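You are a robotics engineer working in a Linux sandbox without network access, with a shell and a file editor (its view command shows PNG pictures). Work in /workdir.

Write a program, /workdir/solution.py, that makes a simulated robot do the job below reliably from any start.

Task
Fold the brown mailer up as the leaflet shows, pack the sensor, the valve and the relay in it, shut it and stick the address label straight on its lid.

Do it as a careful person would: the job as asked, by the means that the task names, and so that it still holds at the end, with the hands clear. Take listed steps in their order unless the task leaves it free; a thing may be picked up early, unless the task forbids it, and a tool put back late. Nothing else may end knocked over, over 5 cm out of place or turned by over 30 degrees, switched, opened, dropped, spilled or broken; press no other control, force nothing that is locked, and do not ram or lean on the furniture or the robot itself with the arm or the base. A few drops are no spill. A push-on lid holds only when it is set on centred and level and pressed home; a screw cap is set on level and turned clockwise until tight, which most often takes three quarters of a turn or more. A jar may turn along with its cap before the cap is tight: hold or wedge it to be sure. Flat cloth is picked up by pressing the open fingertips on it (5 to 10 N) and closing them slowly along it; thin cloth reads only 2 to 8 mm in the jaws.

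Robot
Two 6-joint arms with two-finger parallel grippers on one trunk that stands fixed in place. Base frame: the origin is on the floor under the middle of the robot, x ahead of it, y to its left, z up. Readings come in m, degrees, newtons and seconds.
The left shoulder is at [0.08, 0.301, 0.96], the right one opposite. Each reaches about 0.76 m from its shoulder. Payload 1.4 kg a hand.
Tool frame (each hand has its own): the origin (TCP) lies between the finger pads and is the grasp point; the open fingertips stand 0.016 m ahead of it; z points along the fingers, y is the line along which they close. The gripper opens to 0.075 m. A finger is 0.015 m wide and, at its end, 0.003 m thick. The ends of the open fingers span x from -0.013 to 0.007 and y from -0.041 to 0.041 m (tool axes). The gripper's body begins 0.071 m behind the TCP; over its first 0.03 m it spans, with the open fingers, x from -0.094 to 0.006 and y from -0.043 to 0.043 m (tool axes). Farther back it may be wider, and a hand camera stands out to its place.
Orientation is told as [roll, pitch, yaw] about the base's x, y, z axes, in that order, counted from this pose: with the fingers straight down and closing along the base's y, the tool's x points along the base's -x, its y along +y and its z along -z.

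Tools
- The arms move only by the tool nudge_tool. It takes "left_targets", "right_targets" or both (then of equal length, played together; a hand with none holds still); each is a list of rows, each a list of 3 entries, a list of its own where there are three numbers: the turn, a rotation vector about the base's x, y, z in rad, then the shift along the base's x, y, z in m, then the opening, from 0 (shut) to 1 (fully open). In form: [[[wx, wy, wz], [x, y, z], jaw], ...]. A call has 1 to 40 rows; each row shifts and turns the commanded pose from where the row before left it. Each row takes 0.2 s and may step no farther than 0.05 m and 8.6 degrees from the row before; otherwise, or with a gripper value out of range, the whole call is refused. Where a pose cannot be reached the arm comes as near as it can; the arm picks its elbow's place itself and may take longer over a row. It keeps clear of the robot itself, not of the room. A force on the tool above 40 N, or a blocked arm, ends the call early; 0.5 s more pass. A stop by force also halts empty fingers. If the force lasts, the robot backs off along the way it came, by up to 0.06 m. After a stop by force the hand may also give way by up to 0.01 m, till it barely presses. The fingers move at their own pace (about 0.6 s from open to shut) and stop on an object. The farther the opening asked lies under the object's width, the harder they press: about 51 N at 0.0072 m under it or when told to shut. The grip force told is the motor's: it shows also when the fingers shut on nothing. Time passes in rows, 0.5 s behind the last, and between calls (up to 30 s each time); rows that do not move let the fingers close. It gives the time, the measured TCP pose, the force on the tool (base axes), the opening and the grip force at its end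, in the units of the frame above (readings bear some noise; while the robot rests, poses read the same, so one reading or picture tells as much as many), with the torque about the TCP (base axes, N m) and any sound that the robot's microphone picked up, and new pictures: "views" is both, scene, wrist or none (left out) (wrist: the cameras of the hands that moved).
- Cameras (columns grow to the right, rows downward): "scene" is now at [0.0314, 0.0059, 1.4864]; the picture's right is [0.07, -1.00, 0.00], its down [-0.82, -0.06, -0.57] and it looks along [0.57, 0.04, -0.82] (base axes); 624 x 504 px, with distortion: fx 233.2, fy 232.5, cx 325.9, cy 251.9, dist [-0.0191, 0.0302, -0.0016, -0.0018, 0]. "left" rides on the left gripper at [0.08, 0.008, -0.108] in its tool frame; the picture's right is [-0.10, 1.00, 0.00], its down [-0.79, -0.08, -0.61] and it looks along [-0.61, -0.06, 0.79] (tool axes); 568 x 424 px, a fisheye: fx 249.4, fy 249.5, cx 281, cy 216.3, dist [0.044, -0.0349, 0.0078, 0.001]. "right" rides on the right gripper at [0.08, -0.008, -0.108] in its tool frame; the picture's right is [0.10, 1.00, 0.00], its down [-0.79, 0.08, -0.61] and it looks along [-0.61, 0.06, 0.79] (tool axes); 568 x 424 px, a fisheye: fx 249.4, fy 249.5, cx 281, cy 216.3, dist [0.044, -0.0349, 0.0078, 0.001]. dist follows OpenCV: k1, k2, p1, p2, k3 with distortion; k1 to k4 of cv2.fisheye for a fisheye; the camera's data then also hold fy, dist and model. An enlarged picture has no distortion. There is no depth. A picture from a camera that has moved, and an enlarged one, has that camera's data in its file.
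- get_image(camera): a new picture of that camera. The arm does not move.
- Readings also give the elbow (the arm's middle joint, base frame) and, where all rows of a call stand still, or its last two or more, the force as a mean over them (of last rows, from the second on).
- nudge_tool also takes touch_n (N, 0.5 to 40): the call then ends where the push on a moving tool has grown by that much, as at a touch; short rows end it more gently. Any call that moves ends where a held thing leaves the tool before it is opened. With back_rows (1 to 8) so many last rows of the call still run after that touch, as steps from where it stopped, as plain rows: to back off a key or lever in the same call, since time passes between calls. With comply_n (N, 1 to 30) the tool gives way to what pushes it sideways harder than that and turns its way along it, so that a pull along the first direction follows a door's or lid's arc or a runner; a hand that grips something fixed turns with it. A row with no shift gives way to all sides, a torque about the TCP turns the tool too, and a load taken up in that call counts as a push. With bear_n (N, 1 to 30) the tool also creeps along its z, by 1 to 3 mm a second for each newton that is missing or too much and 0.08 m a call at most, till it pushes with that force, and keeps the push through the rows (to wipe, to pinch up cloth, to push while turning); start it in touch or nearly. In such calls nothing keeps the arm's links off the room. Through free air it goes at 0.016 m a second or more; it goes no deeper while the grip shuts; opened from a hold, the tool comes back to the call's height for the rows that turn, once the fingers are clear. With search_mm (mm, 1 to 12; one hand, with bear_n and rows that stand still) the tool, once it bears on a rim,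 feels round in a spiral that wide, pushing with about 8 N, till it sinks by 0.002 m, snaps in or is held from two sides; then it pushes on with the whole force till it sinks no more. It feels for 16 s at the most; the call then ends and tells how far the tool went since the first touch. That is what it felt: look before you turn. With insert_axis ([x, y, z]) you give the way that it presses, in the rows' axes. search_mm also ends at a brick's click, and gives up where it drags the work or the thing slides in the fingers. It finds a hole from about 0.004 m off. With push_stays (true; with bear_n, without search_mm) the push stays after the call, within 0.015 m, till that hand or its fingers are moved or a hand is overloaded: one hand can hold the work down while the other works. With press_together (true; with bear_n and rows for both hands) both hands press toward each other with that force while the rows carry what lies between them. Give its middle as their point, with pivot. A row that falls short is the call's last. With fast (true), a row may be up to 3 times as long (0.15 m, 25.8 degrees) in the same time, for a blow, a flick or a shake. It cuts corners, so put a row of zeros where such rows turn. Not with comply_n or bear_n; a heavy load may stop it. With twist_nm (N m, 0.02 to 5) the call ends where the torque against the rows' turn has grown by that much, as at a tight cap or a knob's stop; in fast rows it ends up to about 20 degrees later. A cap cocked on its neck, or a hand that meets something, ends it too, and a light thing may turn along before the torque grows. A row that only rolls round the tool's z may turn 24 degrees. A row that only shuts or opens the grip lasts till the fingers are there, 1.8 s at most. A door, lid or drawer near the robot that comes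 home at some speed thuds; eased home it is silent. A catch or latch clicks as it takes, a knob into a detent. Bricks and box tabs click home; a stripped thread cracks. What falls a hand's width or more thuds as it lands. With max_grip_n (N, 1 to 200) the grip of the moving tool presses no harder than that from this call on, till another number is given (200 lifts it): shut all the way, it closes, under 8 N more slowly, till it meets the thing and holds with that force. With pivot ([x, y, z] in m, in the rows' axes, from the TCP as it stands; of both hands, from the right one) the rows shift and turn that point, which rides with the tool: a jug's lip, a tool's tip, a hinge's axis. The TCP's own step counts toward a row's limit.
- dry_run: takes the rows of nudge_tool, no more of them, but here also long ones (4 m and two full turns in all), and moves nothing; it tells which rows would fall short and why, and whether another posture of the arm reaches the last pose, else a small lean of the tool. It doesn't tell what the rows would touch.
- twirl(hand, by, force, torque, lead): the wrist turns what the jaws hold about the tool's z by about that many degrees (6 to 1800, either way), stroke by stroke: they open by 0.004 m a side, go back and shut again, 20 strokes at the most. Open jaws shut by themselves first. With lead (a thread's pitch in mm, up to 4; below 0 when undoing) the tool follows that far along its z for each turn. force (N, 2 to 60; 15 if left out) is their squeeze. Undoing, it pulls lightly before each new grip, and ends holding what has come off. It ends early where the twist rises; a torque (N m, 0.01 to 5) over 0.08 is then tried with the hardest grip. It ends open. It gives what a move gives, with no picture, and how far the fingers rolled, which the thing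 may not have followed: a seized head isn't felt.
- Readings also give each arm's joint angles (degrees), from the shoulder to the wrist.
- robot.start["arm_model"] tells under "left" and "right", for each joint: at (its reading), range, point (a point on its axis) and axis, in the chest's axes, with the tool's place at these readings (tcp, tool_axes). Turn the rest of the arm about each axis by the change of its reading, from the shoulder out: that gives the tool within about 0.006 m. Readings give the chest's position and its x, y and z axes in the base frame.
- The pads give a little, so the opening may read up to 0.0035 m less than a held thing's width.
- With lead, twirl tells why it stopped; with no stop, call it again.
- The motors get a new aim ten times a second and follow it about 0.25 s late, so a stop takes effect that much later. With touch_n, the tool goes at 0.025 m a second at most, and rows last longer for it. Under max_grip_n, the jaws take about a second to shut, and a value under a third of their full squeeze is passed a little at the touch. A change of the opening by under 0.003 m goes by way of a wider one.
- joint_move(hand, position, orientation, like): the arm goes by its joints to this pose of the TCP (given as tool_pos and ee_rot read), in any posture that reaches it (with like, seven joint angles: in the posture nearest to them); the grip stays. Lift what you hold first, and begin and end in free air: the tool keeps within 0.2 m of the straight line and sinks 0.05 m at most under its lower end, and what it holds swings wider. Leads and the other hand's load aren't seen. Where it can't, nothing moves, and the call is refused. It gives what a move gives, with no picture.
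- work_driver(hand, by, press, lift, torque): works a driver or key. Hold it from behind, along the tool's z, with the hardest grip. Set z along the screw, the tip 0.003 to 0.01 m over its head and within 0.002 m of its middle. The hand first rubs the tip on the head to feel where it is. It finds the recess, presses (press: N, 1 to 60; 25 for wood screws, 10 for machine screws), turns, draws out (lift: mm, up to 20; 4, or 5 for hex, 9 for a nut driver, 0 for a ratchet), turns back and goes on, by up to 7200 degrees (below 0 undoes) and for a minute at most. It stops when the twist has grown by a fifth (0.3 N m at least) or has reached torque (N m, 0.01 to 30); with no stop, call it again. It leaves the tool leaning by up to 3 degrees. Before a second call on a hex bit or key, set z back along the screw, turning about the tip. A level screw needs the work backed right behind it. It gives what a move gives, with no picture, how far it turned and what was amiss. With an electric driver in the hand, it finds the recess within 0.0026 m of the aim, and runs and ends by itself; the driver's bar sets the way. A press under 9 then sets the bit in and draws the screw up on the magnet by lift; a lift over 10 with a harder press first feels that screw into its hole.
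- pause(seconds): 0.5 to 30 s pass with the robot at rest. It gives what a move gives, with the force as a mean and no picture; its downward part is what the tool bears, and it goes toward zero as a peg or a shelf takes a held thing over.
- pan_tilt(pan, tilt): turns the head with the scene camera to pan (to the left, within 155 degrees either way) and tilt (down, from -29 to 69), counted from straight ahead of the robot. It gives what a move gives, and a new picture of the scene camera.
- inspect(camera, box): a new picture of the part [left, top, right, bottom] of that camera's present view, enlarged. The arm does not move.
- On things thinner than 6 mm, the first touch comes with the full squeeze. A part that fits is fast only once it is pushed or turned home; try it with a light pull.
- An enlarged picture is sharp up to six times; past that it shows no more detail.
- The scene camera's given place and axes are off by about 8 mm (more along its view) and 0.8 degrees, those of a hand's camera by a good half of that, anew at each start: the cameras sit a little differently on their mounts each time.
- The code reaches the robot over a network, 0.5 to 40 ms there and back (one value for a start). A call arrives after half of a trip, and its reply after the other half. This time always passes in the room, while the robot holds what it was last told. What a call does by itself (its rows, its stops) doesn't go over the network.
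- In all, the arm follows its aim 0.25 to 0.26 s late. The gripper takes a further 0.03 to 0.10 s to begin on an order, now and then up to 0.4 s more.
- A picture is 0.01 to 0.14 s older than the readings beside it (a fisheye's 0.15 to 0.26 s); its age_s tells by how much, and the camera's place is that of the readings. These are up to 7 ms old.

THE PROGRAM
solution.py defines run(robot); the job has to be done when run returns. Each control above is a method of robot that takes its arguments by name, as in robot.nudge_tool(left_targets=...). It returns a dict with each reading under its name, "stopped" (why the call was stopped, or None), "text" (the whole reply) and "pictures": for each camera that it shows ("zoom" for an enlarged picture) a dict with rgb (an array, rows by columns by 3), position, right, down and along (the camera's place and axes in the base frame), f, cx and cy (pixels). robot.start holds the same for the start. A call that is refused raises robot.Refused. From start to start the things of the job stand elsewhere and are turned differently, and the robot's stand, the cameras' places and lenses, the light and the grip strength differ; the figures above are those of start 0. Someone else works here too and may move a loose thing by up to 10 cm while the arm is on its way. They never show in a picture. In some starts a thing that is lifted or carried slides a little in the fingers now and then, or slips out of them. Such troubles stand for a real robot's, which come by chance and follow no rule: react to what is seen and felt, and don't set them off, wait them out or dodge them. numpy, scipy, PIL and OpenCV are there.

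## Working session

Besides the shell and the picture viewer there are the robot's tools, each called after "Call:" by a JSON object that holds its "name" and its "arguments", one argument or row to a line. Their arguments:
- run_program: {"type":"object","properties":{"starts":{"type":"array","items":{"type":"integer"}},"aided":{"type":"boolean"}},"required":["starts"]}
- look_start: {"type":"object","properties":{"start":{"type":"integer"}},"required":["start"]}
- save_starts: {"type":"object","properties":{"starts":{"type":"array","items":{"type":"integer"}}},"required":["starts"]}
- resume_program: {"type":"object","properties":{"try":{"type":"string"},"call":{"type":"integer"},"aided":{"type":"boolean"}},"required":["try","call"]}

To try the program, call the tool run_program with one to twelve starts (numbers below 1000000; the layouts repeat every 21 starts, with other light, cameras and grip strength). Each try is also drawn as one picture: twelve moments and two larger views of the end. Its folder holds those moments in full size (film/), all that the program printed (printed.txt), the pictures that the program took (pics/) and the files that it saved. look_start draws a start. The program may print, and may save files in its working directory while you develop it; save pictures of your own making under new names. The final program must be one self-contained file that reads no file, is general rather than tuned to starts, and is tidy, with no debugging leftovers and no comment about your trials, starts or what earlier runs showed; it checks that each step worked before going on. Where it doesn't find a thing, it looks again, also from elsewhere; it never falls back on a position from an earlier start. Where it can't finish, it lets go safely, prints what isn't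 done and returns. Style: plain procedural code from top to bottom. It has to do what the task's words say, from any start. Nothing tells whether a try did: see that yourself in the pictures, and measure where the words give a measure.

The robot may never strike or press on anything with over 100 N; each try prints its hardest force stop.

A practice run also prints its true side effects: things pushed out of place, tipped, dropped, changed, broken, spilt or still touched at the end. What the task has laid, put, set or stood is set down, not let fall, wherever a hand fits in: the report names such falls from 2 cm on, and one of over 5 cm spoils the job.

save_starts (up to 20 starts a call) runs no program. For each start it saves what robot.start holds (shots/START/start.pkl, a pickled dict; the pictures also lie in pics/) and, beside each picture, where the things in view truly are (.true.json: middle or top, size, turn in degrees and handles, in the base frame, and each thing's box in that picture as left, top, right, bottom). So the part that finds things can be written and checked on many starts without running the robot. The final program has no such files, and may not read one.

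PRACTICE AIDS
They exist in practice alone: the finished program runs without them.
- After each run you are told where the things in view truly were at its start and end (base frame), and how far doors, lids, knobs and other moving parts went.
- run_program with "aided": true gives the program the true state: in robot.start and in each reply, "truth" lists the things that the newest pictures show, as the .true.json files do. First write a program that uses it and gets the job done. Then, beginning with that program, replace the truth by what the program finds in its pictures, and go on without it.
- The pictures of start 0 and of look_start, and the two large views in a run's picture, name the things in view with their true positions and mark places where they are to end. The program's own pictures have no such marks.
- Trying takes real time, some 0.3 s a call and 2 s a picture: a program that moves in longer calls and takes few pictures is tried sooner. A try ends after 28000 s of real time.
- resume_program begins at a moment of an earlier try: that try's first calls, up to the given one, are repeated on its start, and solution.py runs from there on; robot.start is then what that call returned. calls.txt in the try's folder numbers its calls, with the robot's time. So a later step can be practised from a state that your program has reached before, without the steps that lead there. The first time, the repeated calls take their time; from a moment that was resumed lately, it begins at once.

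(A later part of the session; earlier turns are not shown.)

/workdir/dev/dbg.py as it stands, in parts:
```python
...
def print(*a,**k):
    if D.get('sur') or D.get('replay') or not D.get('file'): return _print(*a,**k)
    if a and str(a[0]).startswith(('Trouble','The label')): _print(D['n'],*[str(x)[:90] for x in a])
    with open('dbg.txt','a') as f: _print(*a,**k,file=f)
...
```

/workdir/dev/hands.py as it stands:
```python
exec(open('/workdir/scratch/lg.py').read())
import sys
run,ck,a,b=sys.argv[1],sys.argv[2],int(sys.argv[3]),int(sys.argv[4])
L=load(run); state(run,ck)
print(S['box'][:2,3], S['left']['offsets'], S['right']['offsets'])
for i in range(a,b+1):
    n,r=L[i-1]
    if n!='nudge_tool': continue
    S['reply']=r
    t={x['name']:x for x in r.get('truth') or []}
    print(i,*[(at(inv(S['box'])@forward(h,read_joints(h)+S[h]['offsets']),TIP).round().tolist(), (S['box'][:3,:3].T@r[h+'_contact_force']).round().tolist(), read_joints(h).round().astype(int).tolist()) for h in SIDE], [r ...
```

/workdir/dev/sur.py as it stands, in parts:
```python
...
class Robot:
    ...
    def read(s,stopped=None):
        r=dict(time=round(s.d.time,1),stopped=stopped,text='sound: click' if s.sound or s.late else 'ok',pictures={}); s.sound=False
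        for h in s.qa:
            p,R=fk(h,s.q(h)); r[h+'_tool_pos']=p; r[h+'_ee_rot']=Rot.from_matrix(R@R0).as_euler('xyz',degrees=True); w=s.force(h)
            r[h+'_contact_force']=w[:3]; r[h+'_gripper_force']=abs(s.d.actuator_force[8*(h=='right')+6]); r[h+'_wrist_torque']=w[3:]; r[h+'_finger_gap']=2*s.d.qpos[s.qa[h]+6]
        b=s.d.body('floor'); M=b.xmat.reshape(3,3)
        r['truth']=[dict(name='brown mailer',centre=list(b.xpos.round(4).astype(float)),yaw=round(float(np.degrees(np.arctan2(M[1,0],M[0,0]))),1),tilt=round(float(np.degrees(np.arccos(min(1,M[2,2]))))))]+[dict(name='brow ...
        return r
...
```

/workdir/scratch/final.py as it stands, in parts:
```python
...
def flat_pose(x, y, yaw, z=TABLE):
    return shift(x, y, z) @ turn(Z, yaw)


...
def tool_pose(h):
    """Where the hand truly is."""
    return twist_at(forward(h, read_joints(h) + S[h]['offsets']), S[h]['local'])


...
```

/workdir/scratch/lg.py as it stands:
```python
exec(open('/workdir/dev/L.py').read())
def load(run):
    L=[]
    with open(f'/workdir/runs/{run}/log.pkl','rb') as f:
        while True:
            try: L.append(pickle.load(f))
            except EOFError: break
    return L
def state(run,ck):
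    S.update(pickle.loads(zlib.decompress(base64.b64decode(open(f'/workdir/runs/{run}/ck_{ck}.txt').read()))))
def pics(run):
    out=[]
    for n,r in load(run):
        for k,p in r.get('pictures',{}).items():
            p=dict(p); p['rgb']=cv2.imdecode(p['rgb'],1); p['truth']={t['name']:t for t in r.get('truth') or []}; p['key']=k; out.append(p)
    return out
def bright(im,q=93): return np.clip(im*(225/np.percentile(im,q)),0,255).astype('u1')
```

View /workdir/scratch/m.png

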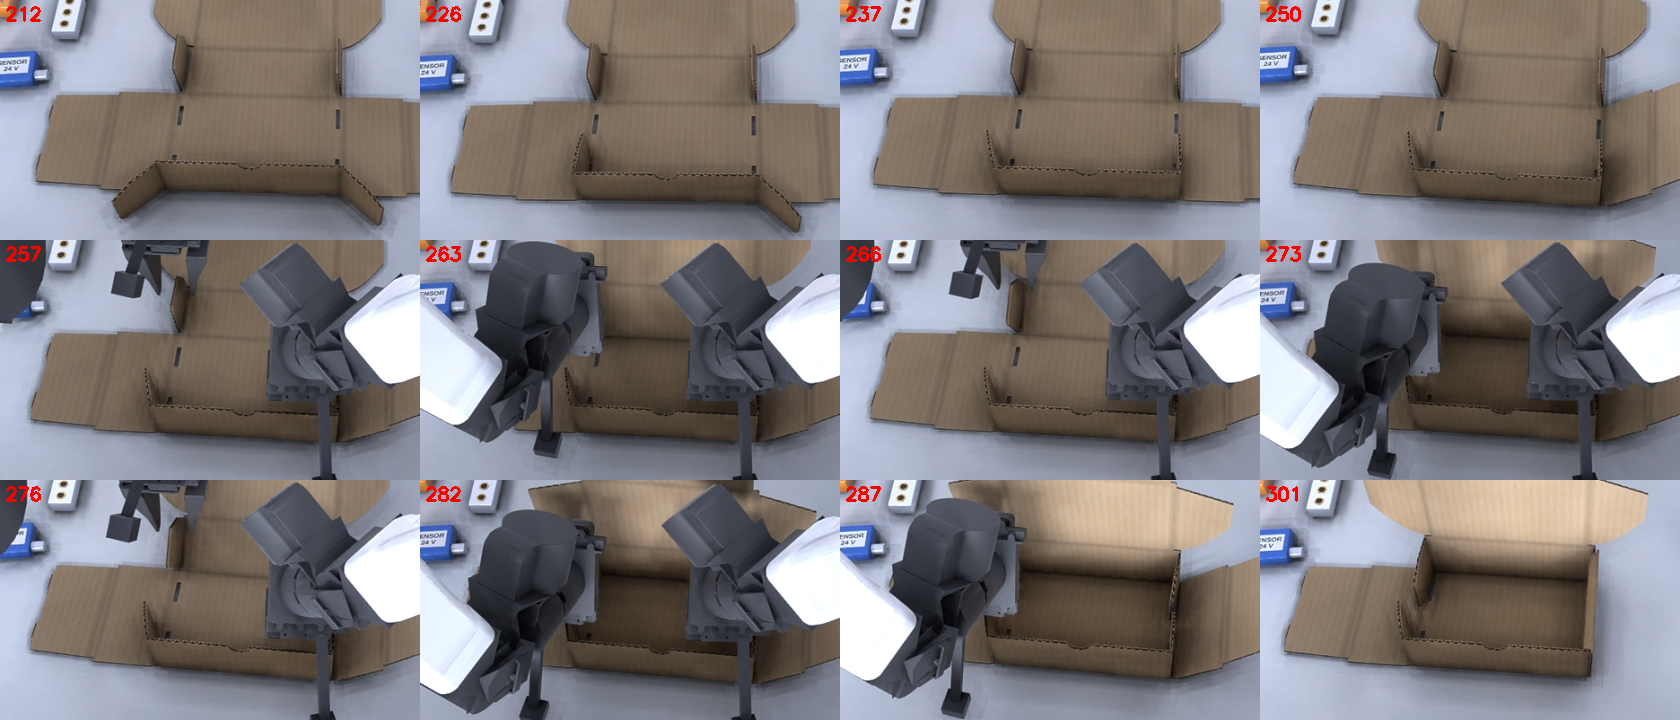

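```bash
cd /workdir; python3 - <<'E'
import glob,re
for d in sorted(glob.glob('runs/06[4-9]_*')+glob.glob('runs/07[02]_*')):
    try: t=open(d+'/dbg.txt').read()
    except: continue
    if 'done: the right front ear' not in t or 'done: the left front ear' not in t: continue
    seg=t.split('done: the left front ear')[1].split('done: the right front ear')[0]
    seg2=t.split('done: the right front ear')[1].split('done: the second side wall')[0]
    L=[int(x) for x in re.findall(r'Lfrontear=(-?\d+)',seg)]
    L2=[int(x) for x in re.findall(r'Lfrontear=(-?\d+)',seg2)]; R2=[int(x) for x in re.findall(r'Rfrontear=(-?\d+)',seg2)]
    B=[int(x) for x in re.findall(r'[LR]backear=(-?\d+)',seg2)]
    e=re.findall(r'edge front_ear(\w) ([\d.]+) ([-\d.]+)',seg)
    print(d[5:],L,min(L2 or [0]),min(R2 or [0]),min(B or [0]),e[-1:], 'STOP' if 'passed its limit' in seg else '')
E
```

```text
064_start0 [92, 92, 92] 90 90 88 [] 
064_start10 [91, 90, 90] 90 89 86 [] 
064_start12 [91, 91, 91] 90 90 88 [] 
064_start13 [92, 92, 92] 90 90 90 [] 
064_start14 [91, 91, 91] 90 90 88 [] 
064_start15 [92, 91, 91] 90 90 87 [] 
064_start2 [92, 92, 92] 90 90 89 [] 
064_start3 [91, 91, 91] 90 90 87 [] 
064_start4 [92, 92, 92] 81 5 90 [] 
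064_start5 [91, 91] 89 90 88 [] 
064_start7 [92, 92, 92] 90 90 89 [] 
065_start10 [91, 91, 91, 91, 91] 90 90 85 [] 
065_start13 [91, 91, 91, 91, 91] 90 90 90 [] 
065_start15 [92, 92, 92, 92, 92] 90 90 90 [] 
065_start16 [91, 91, 91, 91, 91] 90 90 89 [] 
065_start18 [92, 92, 92, 92, 92] 90 90 90 [] 
065_start2 [92, 92, 92, 92, 92] 84 89 -71 [] 
065_start3 [92, 92, 91, 91, 91] 90 90 88 [] 
065_start4 [92, 92, 92, 92, 92] 84 85 86 [] 
065_start6 [91, 91, 91, 91, 91] 90 90 87 [] 
065_start8 [91, 91, 91, 91, 91] 90 90 89 [] 
066_start0 [91, 91, 91, 91, 91] 90 90 89 [('R', '0.38', '91.5')] 
066_start1 [92, 92, 92, 92, 92] 90 90 89 [('R', '0.35', '93.0')] 
066_start11 [91, 91, 91, 91, 91] 90 90 87 [('R', '0.29', '93.0')] 
066_start13 [92, 92, 92, 92, 92] 90 90 89 [('R', '0.36', '91.5')] 
066_start15 [91, 91, 91, 91, 91] 90 90 88 [('R', '0.25', '91.5')] 
066_start17 [91, 91, 91, 91, 91] 90 90 87 [('R', '0.21', '91.5')] 
066_start19 [91, 91, 91, 91, 91] 90 90 89 [('R', '0.33', '93.0')] 
066_start2 [91, 91, 91, 91, 91] 90 90 88 [('R', '0.18', '91.5')] 
066_start4 [92, 92, 92, 92, 92] 81 90 89 [('R', '0.41', '91.5')] 
066_start7 [91, 91, 91, 91, 91] 90 90 89 [('R', '0.45', '90.0')] 
066_start9 [92, 92, 92, 92, 92] 90 90 89 [('R', '0.25', '93.0')] 
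068_start0 [92, 92, 92, 92, 92] 90 90 88 [('R', '0.44', '91.5')] 
068_start23 [91, 91, 91, 91, 91] 90 90 88 [('R', '0.17', '90.0')] 
068_start24 [92, 92, 92, 92, 92] 90 90 89 [('R', '0.21', '90.0')] 
068_start27 [92, 92, 92, 92, 92] 80 91 89 [('R', '0.29', '91.5')] 
068_start29 [91, 91, 91, 91, 91] 90 90 89 [('R', '0.22', '93.0')] 
068_start31 [] 0 0 85 [('R', '0.02', '90')] 
068_start32 [91, 91, 91, 91, 91] 90 90 89 [('R', '0.22', '91.5')] 
068_start33 [92, 92, 92, 92, 92] 90 90 89 [('R', '0.4', '91.5')] 
068_start35 [91, 91, 91, 91, 91] 90 90 86 [('R', '0.18', '91.5')] 
068_start37 [91, 91, 91, 91, 91] 90 90 89 [('R', '0.23', '91.5')] 
068_start39 [91, 91, 91, 91, 91] 84 90 90 [('R', '0.41', '90.0')] 
068_start5 [91, 91, 91, 91, 91] 90 90 87 [('R', '0.26', '91.5')] 
069_start23 [92, 92, 92, 92, 92] 90 90 89 [('R', '0.18', '90.0')] 
069_start27 [91, 91, 91, 91, 91] 90 90 87 [('R', '0.32', '91.5')] 
069_start29 [91, 91, 91, 91, 91] 90 90 89 [('R', '0.23', '93.0')] 
069_start32 [92, 92, 92, 92, 92] 90 90 88 [('R', '0.24', '91.5')] 
069_start33 [92, 92, 92, 92, 92] 90 90 90 [('R', '0.47', '90.0')] 
069_start35 [92, 92, 92, 92, 92] 88 90 88 [('R', '0.19', '91.5')] 
069_start39 [92, 92, 92, 92, 92] 80 90 90 [('R', '0.4', '91.5')] 
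069_start42 [92, 92, 92, 92, 92] 90 90 88 [('R', '0.45', '91.5')] 
069_start46 [92, 92, 92, 92, 92] 88 87 87 [('R', '0.44', '91.5')] 
069_start5 [91, 91, 91, 91, 91] 90 90 88 [('R', '0.31', '93.0')] 
069_start55 [91, 91, 91, 91, 91] 90 90 89 [('R', '0.51', '91.5')] 
070_start26 [91, 91, 91, 91, 91] 90 90 88 [('R', '0.27', '91.5')] 
070_start34 [92, 92, 92, 92, 92] 90 90 89 [('R', '0.35', '91.5')] 
070_start44 [92, 92, 92, 92, 92] 90 90 89 [('R', '0.47', '91.5')] 
070_start45 [91, 91, 91, 91, 91] 90 90 88 [('R', '0.35', '91.5')] 
070_start48 [91, 91, 91, 91, 91] 90 90 88 [('R', '0.38', '93.0')] 
070_start52 [91, 91, 91, 91, 91] 90 89 86 [('R', '0.32', '90.0')] 
070_start54 [91, 91, 91, 91, 91] 90 90 88 [('R', '0.21', '91.5')] 
070_start56 [91, 91, 91, 91, 91] 90 90 88 [('R', '0.38', '91.5')] 
070_start58 [91, 91, 91, 91, 91] 90 90 89 [('R', '0.28', '91.5')] 
070_start60 [92, 92, 92, 92, 92] 90 90 89 [('R', '0.18', '93.0')] 
070_start63 [91, 91, 91, 91, 91] 90 90 88 [('R', '0.19', '91.5')] 
070_start67 [92, 92, 92, 92, 92] 85 90 90 [('R', '0.25', '93.0')] 
072_start79 [91, 91, 91, 91, 91] 90 90 89 [('R', '0.27', '91.5')] 
072_start84 [92, 92, 91, 91, 91] 90 90 89 [('R', '0.32', '93.0')] 
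```

```bash
cd /workdir; grep -h "passed its limit" runs/06[6-9]_*/dbg.txt runs/07*/dbg.txt | wc -l; python3 - <<'E'
import glob,re
for d in sorted(glob.glob('/workdir/runs/06[6-9]_*')+glob.glob('/workdir/runs/07[02]_*')):
    try: t=open(d+'/dbg.txt').read().split('\n')
    except: continue
    for i,l in enumerate(t):
        if 'passed its limit' in l:
            nxt=next((x for x in t[i:] if 'done:' in x),'')
            print(d[14:],l[:50],'|',t[i-1][:40],'|',t[i+1][:40],'|',nxt.strip())
E
```

```text
24
066_start0   ! 151 ['stopped in row 9 (left hand): the force  | [148] look right [ 0.2 -1.7 -0. ] [ 0.4  | [152] down | Rinner=4 Lfrontear=91 front | done: the first side flap
066_start11   ! 414 ['stopped in row 1 (right hand): the force | [410] label [ 494.8 -392.4  821.5] -25.6 | [415]  r at [368.7  63.7  86. ] miss [1. | done: taking the label
066_start11   ! 441 ['stopped in row 22 (right hand): the forc | [429] laid | lid=98 tuckflap=81 front=84 | [448] lid 88.0 | Lwalltop=88 Llidwing=89 | done: sticking the label on
066_start17   ! 444 ['stopped in row 22 (right hand): the forc | [432] laid | lid=98 tuckflap=81 front=84 | [451] lid 88.0 | Lwalltop=84 Llidwing=89 | done: sticking the label on
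068_start23   ! 126 ['stopped in row 4 (left hand): the force  | [121] look left [-0.5 -1.6 -0.2] [ 0.4 - |   ! 129 ['stopped in row 26 (right hand) | done: the front wall
068_start23   ! 150 ['stopped in row 23 (left hand): the force | [144] look left [ 0.2  0.3 -0.1] [-1.9   |   ! 151 ['stopped in row 3 (left hand):  | done: the front wall
068_start23   ! 151 ['stopped in row 3 (left hand): the force  |   ! 150 ['stopped in row 23 (left hand): |   ! 152 ['stopped in row 3 (left hand):  | done: the front wall
068_start23   ! 152 ['stopped in row 3 (left hand): the force  |   ! 151 ['stopped in row 3 (left hand):  | [152] Traceback (most recent call last): | done: the front wall
068_start23 <run_path>.Failed: a move ended short: stopped in  |     raise Failed(trouble) |  | front=161 Lfrontear=-79 Rfrontear=-79 | done: the front wall
068_start23 Trouble: a move ended short: stopped in row 3 (lef |  | front=161 Lfrontear=-79 Rfrontear=-79 | [156] look  [-3.9  5.9 -2.9] {'front': 9 | done: the front wall
068_start27   ! 106 ['stopped in row 7 (right hand): the force | [103] look  [30.6  4.1 20.5] {} 0.97 |   | [110] look  [25.8  8.7 17.7] {} 0.98 |   | done: placing the blank
068_start31   ! 172 ['stopped in row 8 (left hand): the force  | [171] look  [  4.4 -13.6  -0.3] {'back': | [178] raised r at [92.  48.7 45.8] miss  | 
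068_start31   ! 194 ['stopped in row 8 (left hand): the force  | [193] look  [  8.5 -14.5  -1.2] {'back': | [200] raised r at [93.7 33.  34.9] miss  | 
068_start35   ! 499 ['stopped in row 3 (left hand): the force  | [498] steer [-4.5 16.8 33.3] [  15.9 -10 | [500] steer [-1.5 15.  34.1] [  16.5 -10 | 
068_start35   ! 501 ['stopped in row 3 (left hand): the force  | [500] steer [-1.5 15.  34.1] [  16.5 -10 |   ! 502 ['stopped in row 3 (left hand):  | 
068_start35   ! 502 ['stopped in row 3 (left hand): the force  |   ! 501 ['stopped in row 3 (left hand):  |   ! 503 ['stopped in row 3 (left hand):  | 
068_start35   ! 503 ['stopped in row 3 (left hand): the force  |   ! 502 ['stopped in row 3 (left hand):  | [503] Traceback (most recent call last): | 
068_start35 <run_path>.Failed: a move ended short: stopped in  |     raise Failed(trouble) |  | Rwalltop=88 lid=37 Rlidwing=91 Rfront | 
068_start35 Trouble: a move ended short: stopped in row 3 (lef |  | Rwalltop=88 lid=37 Rlidwing=91 Rfront | [506] look  [ 27.  -31.    1.2] {'lid':  | 
069_start23   ! 152 ['stopped in row 3 (right hand): the force | [150] catch True [  5.7  -2.6 -16.8] | R | [157] look  [-0.1  0.2  0.4] {'back_earR | done: the right back ear
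069_start23   ! 528 ['stopped in row 31 (right hand): the forc | [516] laid | lid=97 tuckflap=81 front=84 | [536] lid 88.0 | Lwalltop=87 Llidwing=92 | done: sticking the label on
069_start35   ! 90 ['stopped in row 8 (right hand): the force  | [87] look  [29.5  3.6 26.4] {} 0.97 |  b |   ! 91 ['stopped in row 3 (right hand):  | done: placing the blank
069_start35   ! 91 ['stopped in row 3 (right hand): the force  |   ! 90 ['stopped in row 8 (right hand):  | [95] look  [23.4  6.6 22. ] {} 0.96 |  b | done: placing the blank
072_start79   ! 106 ['stopped in row 4 (left hand): the force  | [101] look left [ 2.6 -0.5  0.5] [ 0.1   | [109] 178 [ 1.7 -1.9  8. ] | front=162 L | done: the front wall
```

```bash
cd /workdir; python3 - <<'E'
exec(open('/workdir/scratch/lg.py').read())
np.set_printoptions(precision=1,suppress=True,linewidth=200)
run='072_start84'
state(run,'07')
L=load(run)
F=flat_pose(546,-206,-111)
for n in (140,143,146,147,148,161,164,165):
    name,r=L[n-1]; S['reply']=r
    P=at(inv(F)@tool_pose('right'),[[-94,-43,-71],[-94,-43,-101],[-94,43,-71],[-50,-43,-71],[6,-43,-71],[0,-37.5,16]])
    print(n,*P)
print(S['box'][:2,3],S['place'][:2,3],S['front'])
E
grep -n "def map_room" -A48 src/g_parts.py; grep -n "def place_blank" -B45 -A45 src/g_parts.py
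```

```text
140 [ 42.1 -56.5 106. ] [ 64.3 -50.4 125.2] [ -2.6 -93.7 169.4] [ 60.9 -95.1  96.5] [  84.8 -144.3   84.5] [  14.9 -159.    34.1]
143 [ 41.7 -57.6  97.7] [ 63.8 -51.5 117. ] [ -3.2 -94.4 161.2] [ 60.3 -96.3  88.5] [  84.1 -145.7   76.7] [  14.3 -160.4   26.2]
146 [ 41.4 -57.2  97.4] [ 63.6 -51.1 116.6] [ -3.7 -93.7 160.8] [ 60.  -96.   88.2] [  83.6 -145.4   76.5] [  13.8 -160.    26. ]
147 [ 37.5 -58.1  97.9] [ 58.7 -53.8 118.7] [-14.2 -91.9 157.6] [ 54.  -98.   89.5] [  74.9 -148.9   78.8] [   7.9 -158.2   23.5]
148 [ 36.8 -58.   98.3] [ 57.9 -54.1 119.3] [-16.1 -90.9 157.6] [ 52.6 -98.3  90. ] [  72.6 -149.5   79.5] [   5.9 -157.5   23.6]
161 [ 49.7 -68.2  92.5] [ 71.9 -62.3 111.7] [   4.5 -104.8  155.8] [  68.1 -107.    83.1] [  91.5 -156.5   71.3] [  21.7 -170.6   20.7]
164 [ 49.5 -66.7  96.4] [ 71.8 -61.  115.6] [   4.4 -103.6  159.6] [  67.7 -105.6   86.8] [  91.  -155.1   74.5] [  20.9 -168.7   24.1]
165 [ 23.3 -81.1  85.4] [ 45.2 -75.3 105. ] [ -23.3 -117.3  148. ] [  41.5 -120.1   76.4] [  64.8 -169.7   65. ] [  -4.3 -183.5   13.3]
[386.8  75. ] [383.  80.] 250
42:def map_room(parts):
43-    """How far each place is from the things on the table that are neither the blank nor a part."""
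44-    log = np.log(from_above(S['view'], scene_camera(S['view']), S['view']['rgb'].astype(np.float32).mean(2)) + 6)
45-    busy = abs(cv2.GaussianBlur(log, (0, 0), 1) - cv2.GaussianBlur(log, (0, 0), 2.5)) > 0.05
46-    x, y = np.mgrid[100:900:3, -700:700:3]
47-    busy &= (x > S['front'] + 20) & (y < S['edge'] - 20) & (y > S['edge'] - 970)
48-    floor = np.mgrid[-230:231:6, -124:300:6].reshape(2, -1).T
49-    floor = np.c_[floor, 0 * floor[:, 0]][FLAT[floor[:, 1] + 150, floor[:, 0] + 250] > 0]
50-    busy &= ~spots(at(S['box'], floor), 20) & ~spots([p[:3, 3] for p in parts], 70)
51-    busy |= np.maximum.accumulate(busy & (x > S['front'] + 460))
52-    S['room'] = np.minimum(3 * cv2.distanceTransform((~busy).astype(np.uint8), cv2.DIST_L2, 5), 200).round()
53-
54-
55-# ---------------------------------------------------------------- finding the parts
56-# A part's own axes: the origin is on the table under the place to grip, x runs along it.
57-
58-# The height of each part, its width, and its patches from above: colour, middle, length and width.
59-PARTS = {'valve': (18, 27, [('dark', 28, 28, 26), ('pale', -14, 56, 27)]),
60-         'relay': (21, 28, [('orange', -2.5, 30, 28), ('dark', 15, 5, 28)]),
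61-         'sensor': (17, 42, [('blue', 0, 50, 42), ('pale', 0, 37, 22)])}
62-
63-
64-def colours(pic):
65-    """How blue, orange, dark and pale each pixel is, from 0 to 1, beside the table round it."""
66-    log = np.log(cv2.GaussianBlur(pic['rgb'].astype(np.float32), (0, 0), 0.6) + 6)
67-    grey = (abs(pic['warm']) < 0.1) & (pic['valid'] > 0)
68-    grey &= log[..., 1] > np.percentile(log[..., 1][grey], 70) - 0.35
69-    small = cv2.resize(np.dstack([log[..., 1] * grey, grey]).astype(np.float32), None, fx=0.125, fy=0.125, interpolation=cv2.INTER_AREA)
70-    total, share = np.moveaxis(cv2.resize(cv2.GaussianBlur(small, (0, 0), 4), grey.shape[::-1]), -1, 0)
71-    light = log[..., 1] - (total + 0.01 * np.median(log[..., 1][grey])) / (share + 0.01)
72-    redder = log[..., 0] - log[..., 1]
73-    redder = (redder - np.median(redder[grey])) * pic['valid']
74-    plain = np.interp(abs(pic['warm']), [0.25, 0.4], [1, 0]) * pic['valid']
75-    maps = dict(blue=np.interp(pic['warm'], [-0.6, -0.35], [1, 0]) * pic['valid'],
76-                orange=np.interp(redder, [0.24, 0.31], [0, 1]),
77-                dark=np.interp(light, [-0.8, -0.5], [1, 0]) * plain, pale=np.interp(light, [-0.2, 0.05], [0, 1]) * plain,
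78-                light=np.exp(light))
79-    return {k: m.astype(np.float32) for k, m in maps.items()}
80-
81-
82-def part_picture(name, yaw, foot):
83-    """The colours of a part as they show on the plane of its top, where its foot appears shifted; 1.5 mm a pixel."""
84-    patches = PARTS[name][2]
85-    picture = np.zeros((81, 81), np.uint8)
86-    for drop, shown in ((foot, [i for i, p in enumerate(patches) if p[3] > 25]), (0, range(len(patches)))):
87-        for i in shown:
88-            _, x, length, width = patches[i]
89-            top = at(turn(Z, yaw), [(x + a * length / 2, b * width / 2, 0) for a in (1, -1) for b in (1, -1)])[:, :2]
90-            hull = cv2.convexHull(((np.vstack([top, top + drop])[:, ::-1] / 1.5 + 40) * 8).astype(np.int32))
413-                                         for x in range(int(b[0]) - 30, int(b[0]) + 60, 30) for y in range(-120, 151, 30)
414-                                         for turns in ([0], [0.5], [1], [0, 1])]
415-    return min(routes, key=cost)
416-
417-
418-def solid_spot(point):
419-    """The nearest place on the flat blank that is clear of its edges, creases and slots."""
420-    plain = cv2.dilate(FLAT, np.ones((33, 39))) == cv2.erode(FLAT, np.ones((33, 39)))
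421-    places = np.argwhere(plain & (FLAT > 0))[:, ::-1] - (250, 150)
422-    return places[np.linalg.norm(places - point[:2], axis=1).argmin()]
423-
424-
425-def slide(goal):
426-    """Drags the blank toward (x, y, yaw) with the shut fingers of both hands, turning it by 50 degrees at the most."""
427-    start = station(S['box'])
428-    spin = wrap(goal[2] - start[2])
429-    path = np.r_[goal[:2] - start[:2], spin] / (abs(spin) // 50 + 1)
430-
431-    def pressing(h, t, down, drag=0):
432-        s = SIDE[h]
433-        spot = solid_spot(at(MIDDLE @ turn(Z, -start[2] - 0.5 * path[2]), [0, 100 * s, 0]))
434-        places = [at(flat_pose(*(start + u * path)) @ inv(MIDDLE), [*spot, CARD + 1]) for u in (t, t + 0.01)]
435-        radial = (places[0] - [60, 300 * s, 0]) * [1, 1, 0]
436-        fingers = unit(radial) * np.clip((np.linalg.norm(radial) - 420) / 250, 0, 0.8) - Z
437-        return aim(places[0], fingers, at(turn(Z, (t - 0.5) * path[2]), Y), frame=np.eye(4), jaw=0,
438-                   force=down * (drag * unit(places[1] - places[0]) - Z))
439-
440-    travel(**{h: [shifted(pressing(h, 0, 0), 90 * Z, jaw=0), shifted(pressing(h, 0, 0), 20 * Z)] for h in SIDE})
441-    move(step=8, **{h: [pressing(h, 0, 0), pressing(h, 0, 7)] for h in SIDE})
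442-    move(step=15, rest=1, **{h: [pressing(h, t, 7, 0.55) for t in np.linspace(0, 1, 6)] for h in SIDE})
443-    lift(left=0, right=0)
444-    S['box'] = flat_pose(*(start + path)) @ inv(MIDDLE)
445-    park()
446-    look(moved=25, half=330)
447-
448-
449-def slide_to(stop, slack):
450-    for _ in range(11):
451-        off = stop - station(S['box'])
452-        if max(np.linalg.norm(off[:2]) / 12, abs(wrap(off[2])) / 3.5) < slack:
453-            return
454-        slide(stop)
455-    raise Failed('the blank does not slide into place')
456-
457-
458:def place_blank():
459-    """Clears the parts away and slides the blank to where it is to be folded."""
460-    goal = S['place'] = work_pose()
461-    route = plan_route(goal)
462-    debug('route', route)
463-    later = S['later'] = shutting_pose(goal)
464-    hands = np.vstack([area(goal, 285, -45, 20), area(goal, 170, -130, 125), area(later, 165, -130, 400), blank_outline(goal)])
465-    clear_away(spots(swept_by(route), 55) | spots(hands, 50))
466-    for stop in route[1:-1]:
467-        slide_to(stop, 2)
468-    slide_to(route[-1], 1)
469-
470-
471-def shutting_pose(pose):
472-    """Where the box is packed and shut."""
473-    x = max(418, S['front'] + 72)
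474-    liked = np.interp(pose[1, 3], [20, 60], [-30, 10])
475-    y = min(range(-100, 141, 10), key=lambda y: 30 * crowding(area(flat_pose(x, y, -90), 125, -85, 85), 10) + abs(y - liked))
476-    return flat_pose(x, y, -90)
477-
478-
479-def drag_box(goal, slack=1):
480-    """Takes the box to a pose by its front wall."""
481-    for _ in range(3):
482-        if max(np.linalg.norm((goal - S['box'])[:2, 3]) / 10, abs(wrap(heading(goal) - heading(S['box']))) / 2.5) < slack:
483-            return
484-        h = 'left' if S['box'][1, 3] > 60 else 'right'
485-        hold = on_front_wall(h, 0)
486-        travel(**{h: [idle(hold, 90, jaw=36), idle(hold, 45)]})
487-        move(step=12, **{h: [hold] + [{**hold, 'jaw': 0}] * 4})
488-        pull = 0.6 * unit((goal - S['box'])[:3, 3])
489-        S['box'] = goal
490-        move(step=10, rest=1, **{h: [{**on_front_wall(h, 0), 'force': pull}]})
491-        lift(90, **{h: 36})
492-        park()
493-        look(moved=8, unsure={'lid': 4})
494-
495-
496-def on_front_wall(h, down):
497-    return aim([-30 * SIDE[h], -61, 42], [0.45 * SIDE[h], 0, -1], SIDE[h] * Y, force=-down * Z)
498-
499-
```

```bash
cd /workdir; sed -n 1,41p src/g_parts.py; grep -n "def work_pose" -B12 -A26 src/g_parts.py
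```

```text
# ---------------------------------------------------------------- the table

def cell(p):
    """The row and column of places in a picture from above."""
    return tuple(np.moveaxis(np.clip((np.asarray(p)[..., :2] - (100, -700)) / 3, 0, (266, 466)).round().astype(int), -1, 0))


def blank_outline(pose):
    return at(pose, np.vstack([points[0][::3] for points, _ in RIMS.values()]))


def spots(places, radius):
    """A picture from above of all that is near some places."""
    free = np.ones((267, 467), np.uint8)
    free[cell(places)] = 0
    return 3 * cv2.distanceTransform(free, cv2.DIST_L2, 5) < radius


def find_table():
    """The table's front and left edge: the first straight borders outward from the blank."""
    log = np.log(from_above(S['view'], scene_camera(S['view']), S['view']['rgb'][..., 0].astype(np.float32)) + 6)
    log[spots(blank_outline(S['box']), 45)] = np.nan
    row, column = cell(at(S['box'], [0, 50, 0]))

    def border(strip):
        step = strip[2:] - strip[:-2]
        alike = np.maximum((step > 0.055).sum(1), (step < -0.055).sum(1))
        return 3 * np.argmax(np.r_[alike > np.maximum(0.6 * np.isfinite(step).sum(1), 45), True])

    strip = log[:row + 31, max(column - 130, 0):column + 150]
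    first = max(row + 15 - border(strip[::-1]) // 3, 0)
    darkening = np.ma.median(np.ma.masked_invalid(strip[2:] - strip[:-2])[first:first + 25], 1)
    S['front'] = 115 + 3 * (first + darkening.argmax())
    first = cell([S['front'] + 30, 0])[0]
    S['edge'] = -700 + 3 * column + border(log[first:first + 150, column:].T)


def on_table(place, inside):
    return S['front'] + inside < place[0] < S['front'] + 680 and S['edge'] - 1000 + inside < place[1] < S['edge'] - inside


366-MIDDLE = shift(0, 35, 0)  # the point round which it is turned
367-
368-
369-def area(pose, half, near, far):
370-    """Points all over an oblong before the mailer's pose."""
371-    return at(pose, [(x, y, 0) for x in np.linspace(-half, half, half // 6) for y in np.linspace(near, far, (far - near) // 12)])
372-
373-
374-def crowding(points, wanted):
375-    return np.sum((wanted - S['room'][cell(points)]).clip(0) ** 2, -1) / wanted ** 2
376-
377-
378:def work_pose():
379-    """Where the blank can be folded with room for the hands, and with the fewest parts in the way."""
380-    def cost(pose):
381-        x, y = pose[:2, 3]
382-        hands = np.vstack([area(pose, 320, -55, 85), area(pose, 190, -85, 200)])
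383-        return 30 * crowding(hands, 10) + 10 * crowding(blank_outline(pose), 10) + abs(y) + 3 * max(y + 400 - S['edge'], 0) - x
384-
385-    return min((flat_pose(max(x, S['front'] + 100), y, -90) for x in (383, 389, 395) for y in range(-100, 141, 10)), key=cost)
386-
387-
388-def swept_by(route):
389-    """The blank's outline at the stations of a route of (x, y, yaw) of its middle."""
390-    stations = np.vstack([np.linspace(a, b, 10) for a, b in zip(route, route[1:])])
391-    outline = blank_outline(inv(MIDDLE))[::2, :2] @ [1, 1j]
392-    points = outline * np.exp(1j * np.radians(stations[:, 2:])) + (stations[:, :2] @ [1, 1j])[:, None]
393-    return np.stack([points.real, points.imag], -1)
394-
395-
396-def station(pose):
397-    return np.array([*(pose @ MIDDLE)[:2, 3], heading(pose)])
398-
399-
400-def plan_route(goal):
401-    """The route to a pose that keeps the blank off the feeder and the leaflet, straight or by way of a place to turn."""
402-    def cost(route):
403-        swept = swept_by(route)
404-        left = max(swept[..., 1].max() + 150 - S['edge'], 0)
```

```bash
cd /workdir; python3 dev/hands.py 072_start79 03 99 110; python3 dev/hands.py 072_start84 03 66 84; grep -n "front wall\|look left\|178" runs/072_start84/dbg.txt | head -12 | cut -c1-100
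```

```text
[385.32  47.29] [-1.19 -0.46  0.38 -0.31 -1.3  -2.11] [-0.83 -0.64  1.67 -1.79 -2.38  1.27]
99 ([-49.0, -106.0, 31.0], [1.0, -0.0, 1.0], [48, 11, 147, -2, 88, -45]) ([12.0, -21.0, 32.0], [0.0, 0.0, 1.0], [30, 45, 109, -2, 51, 40]) [11] 
102 ([-40.0, -100.0, 20.0], [-1.0, 1.0, 1.0], [49, 14, 147, -9, 89, -43]) ([16.0, -20.0, 1.0], [1.0, -1.0, 16.0], [30, 50, 108, -6, 50, 39]) [11] 
103 ([-35.0, -99.0, 22.0], [-1.0, 0.0, -1.0], [50, 14, 147, -9, 90, -43]) ([16.0, -20.0, 1.0], [-0.0, -2.0, 17.0], [30, 50, 108, -6, 50, 39]) [11] 
104 ([-30.0, -95.0, 29.0], [-0.0, 0.0, -1.0], [50, 14, 146, -9, 90, -43]) ([16.0, -20.0, 1.0], [0.0, -1.0, 16.0], [30, 50, 108, -6, 50, 39]) [11] 
105 ([-34.0, -99.0, 26.0], [-0.0, 1.0, 1.0], [50, 14, 147, -8, 90, -42]) ([16.0, -20.0, 1.0], [0.0, -1.0, 17.0], [30, 50, 108, -6, 50, 39]) [11] 
106 ([-38.0, -102.0, 18.0], [-0.0, 0.0, 5.0], [50, 15, 147, -9, 90, -42]) ([14.0, -19.0, 4.0], [-0.0, 0.0, 3.0], [30, 50, 108, -7, 50, 39]) [11] stopped in row 4 (left hand): 
107 ([-31.0, -82.0, 41.0], [-1.0, -0.0, 0.0], [44, 11, 147, -10, 82, -47]) ([16.0, -20.0, 0.0], [1.0, -2.0, 18.0], [30, 51, 107, -6, 49, 38]) [41] 
108 ([-32.0, -82.0, 41.0], [-1.0, 0.0, 2.0], [44, 11, 147, -10, 83, -47]) ([25.0, 28.0, -1.0], [2.0, -3.0, 17.0], [26, 56, 94, 6, 49, 34]) [41] 
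109 ([-32.0, 4.0, 27.0], [-7.0, -9.0, 24.0], [30, 24, 134, -12, 69, -57]) ([23.0, 25.0, -1.0], [1.0, 2.0, 17.0], [26, 56, 94, 6, 48, 34]) [162] 
110 ([-31.0, -67.0, 61.0], [1.0, 2.0, -1.0], [39, 7, 147, -9, 75, -51]) ([25.0, 28.0, -1.0], [1.0, -2.0, 18.0], [25, 56, 94, 6, 48, 34]) [88] 
[389.05  77.25] [-1.11  0.88 -1.43  2.99  1.94 -0.88] [ 0.71 -0.34  0.81 -2.25 -1.08  1.2 ]
66 ([-88.0, 85.0, 112.0], [-0.0, -0.0, -1.0], [10, 42, 75, 56, 71, 14]) ([32.0, 88.0, 76.0], [0.0, -1.0, 0.0], [37, 47, 77, 27, 92, 29]) [] 
67 ([-329.0, -103.0, 203.0], [-1.0, 2.0, 1.0], [-20, -1, 111, 67, 88, -21]) ([468.0, -144.0, 205.0], [1.0, 2.0, 1.0], [-22, 1, 108, 73, 91, -21]) [0] 
69 ([-89.0, 85.0, 90.0], [-1.0, -4.0, -1.0], [17, 48, 67, 62, 88, 20]) ([38.0, -80.0, 21.0], [-1.0, 0.0, -0.0], [44, 45, 90, 40, 82, 41]) [0] 
70 ([-89.0, 83.0, 23.0], [0.0, -1.0, 1.0], [17, 53, 73, 51, 89, 20]) ([35.0, -75.0, 1.0], [1.0, 1.0, 22.0], [44, 48, 91, 36, 82, 41]) [0] 
71 ([-91.0, 84.0, 23.0], [-0.0, 1.0, 4.0], [17, 53, 73, 51, 89, 20]) ([35.0, -75.0, 1.0], [3.0, -2.0, 24.0], [44, 48, 91, 35, 82, 41]) [0] 
72 ([-89.0, 42.0, 110.0], [2.0, 4.0, -1.0], [26, 9, 129, 4, 105, 24]) ([35.0, -76.0, 1.0], [2.0, -0.0, 24.0], [44, 48, 91, 35, 82, 41]) [37] 
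73 ([-90.0, 87.0, 23.0], [-2.0, -4.0, -0.0], [17, 53, 74, 50, 88, 20]) ([32.0, -75.0, 25.0], [0.0, -0.0, -1.0], [44, 45, 90, 39, 81, 41]) [11] 
74 ([-89.0, 88.0, 91.0], [1.0, -1.0, -1.0], [17, 48, 66, 62, 88, 19]) ([33.0, -75.0, 99.0], [1.0, -0.0, -1.0], [44, 38, 84, 52, 81, 41]) [11] 
75 ([-327.0, -104.0, 203.0], [-0.0, 2.0, 1.0], [-20, -2, 112, 68, 88, -20]) ([468.0, -148.0, 206.0], [1.0, 1.0, 1.0], [-22, 0, 108, 73, 91, -21]) [11] 
77 ([-38.0, -106.0, 33.0], [0.0, -0.0, 1.0], [47, 8, 150, -6, 86, -43]) ([18.0, -22.0, 30.0], [-0.0, -0.0, 1.0], [31, 49, 101, 4, 49, 38]) [11] 
80 ([-27.0, -99.0, 21.0], [0.0, 0.0, 1.0], [47, 12, 151, -13, 86, -43]) ([24.0, -16.0, -0.0], [1.0, -1.0, 17.0], [30, 54, 100, 1, 48, 37]) [11] 
81 ([-24.0, -95.0, 26.0], [0.0, 0.0, -2.0], [48, 11, 150, -13, 87, -43]) ([24.0, -16.0, -0.0], [1.0, -2.0, 17.0], [30, 54, 100, 1, 48, 37]) [11] 
82 ([-25.0, -77.0, 41.0], [-0.0, 1.0, 1.0], [40, 8, 151, -14, 77, -49]) ([24.0, -15.0, -0.0], [0.0, -2.0, 16.0], [30, 54, 100, 0, 47, 36]) [39] 
83 ([-26.0, -76.0, 40.0], [-2.0, 1.0, 1.0], [40, 8, 151, -15, 78, -49]) ([31.0, 32.0, -0.0], [2.0, -3.0, 17.0], [26, 60, 84, 12, 46, 32]) [39] 
84 ([-29.0, 6.0, 25.0], [-6.0, -10.0, 26.0], [26, 22, 138, -15, 65, -59]) ([29.0, 29.0, -1.0], [1.0, 0.0, 16.0], [26, 61, 84, 12, 46, 32]) [162] 
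16:[42] look left [-0.6 -1.5  0.2] [ 0.4 -0.1  0.8 -0.1 -0.2  0.3] 0.96 |  box[ 9. -2.  2.] y-0 t0
20:[59] look left [-0.6 -1.6  0.2] [ 0.4 -0.1  0.9 -0.2  0.3  0.3] 0.9 | Lbackear=18 box[ 9. -1.  1.
27:[79] look left [ 4.4 -0.   0.2] [-0.1  1.1 -2.8  0.4  0.6  0.7] 0.81 | front=11 Lbackear=90 box[ 
28:[84] 178 [-3.8 -2.1  5.3] | front=162 Lfrontear=-79 Rfrontear=-79 Lbackear=90 box[5. 0. 1.] y-2 t
33:   done: the front wall
43:[120] look left [ 1.8 -0.4  0.1] [ 0.1  0.5 -0.8  0.   0.1  0.3] 0.98 | Lfrontear=-39 Rfrontear=-
102:[221] look left [-2.7 -1.2  0.5] [ 0.4 -0.6  1.2 -0.7 -0.3  0. ] 0.87 | Rfrontear=90 front=88 Rw
```

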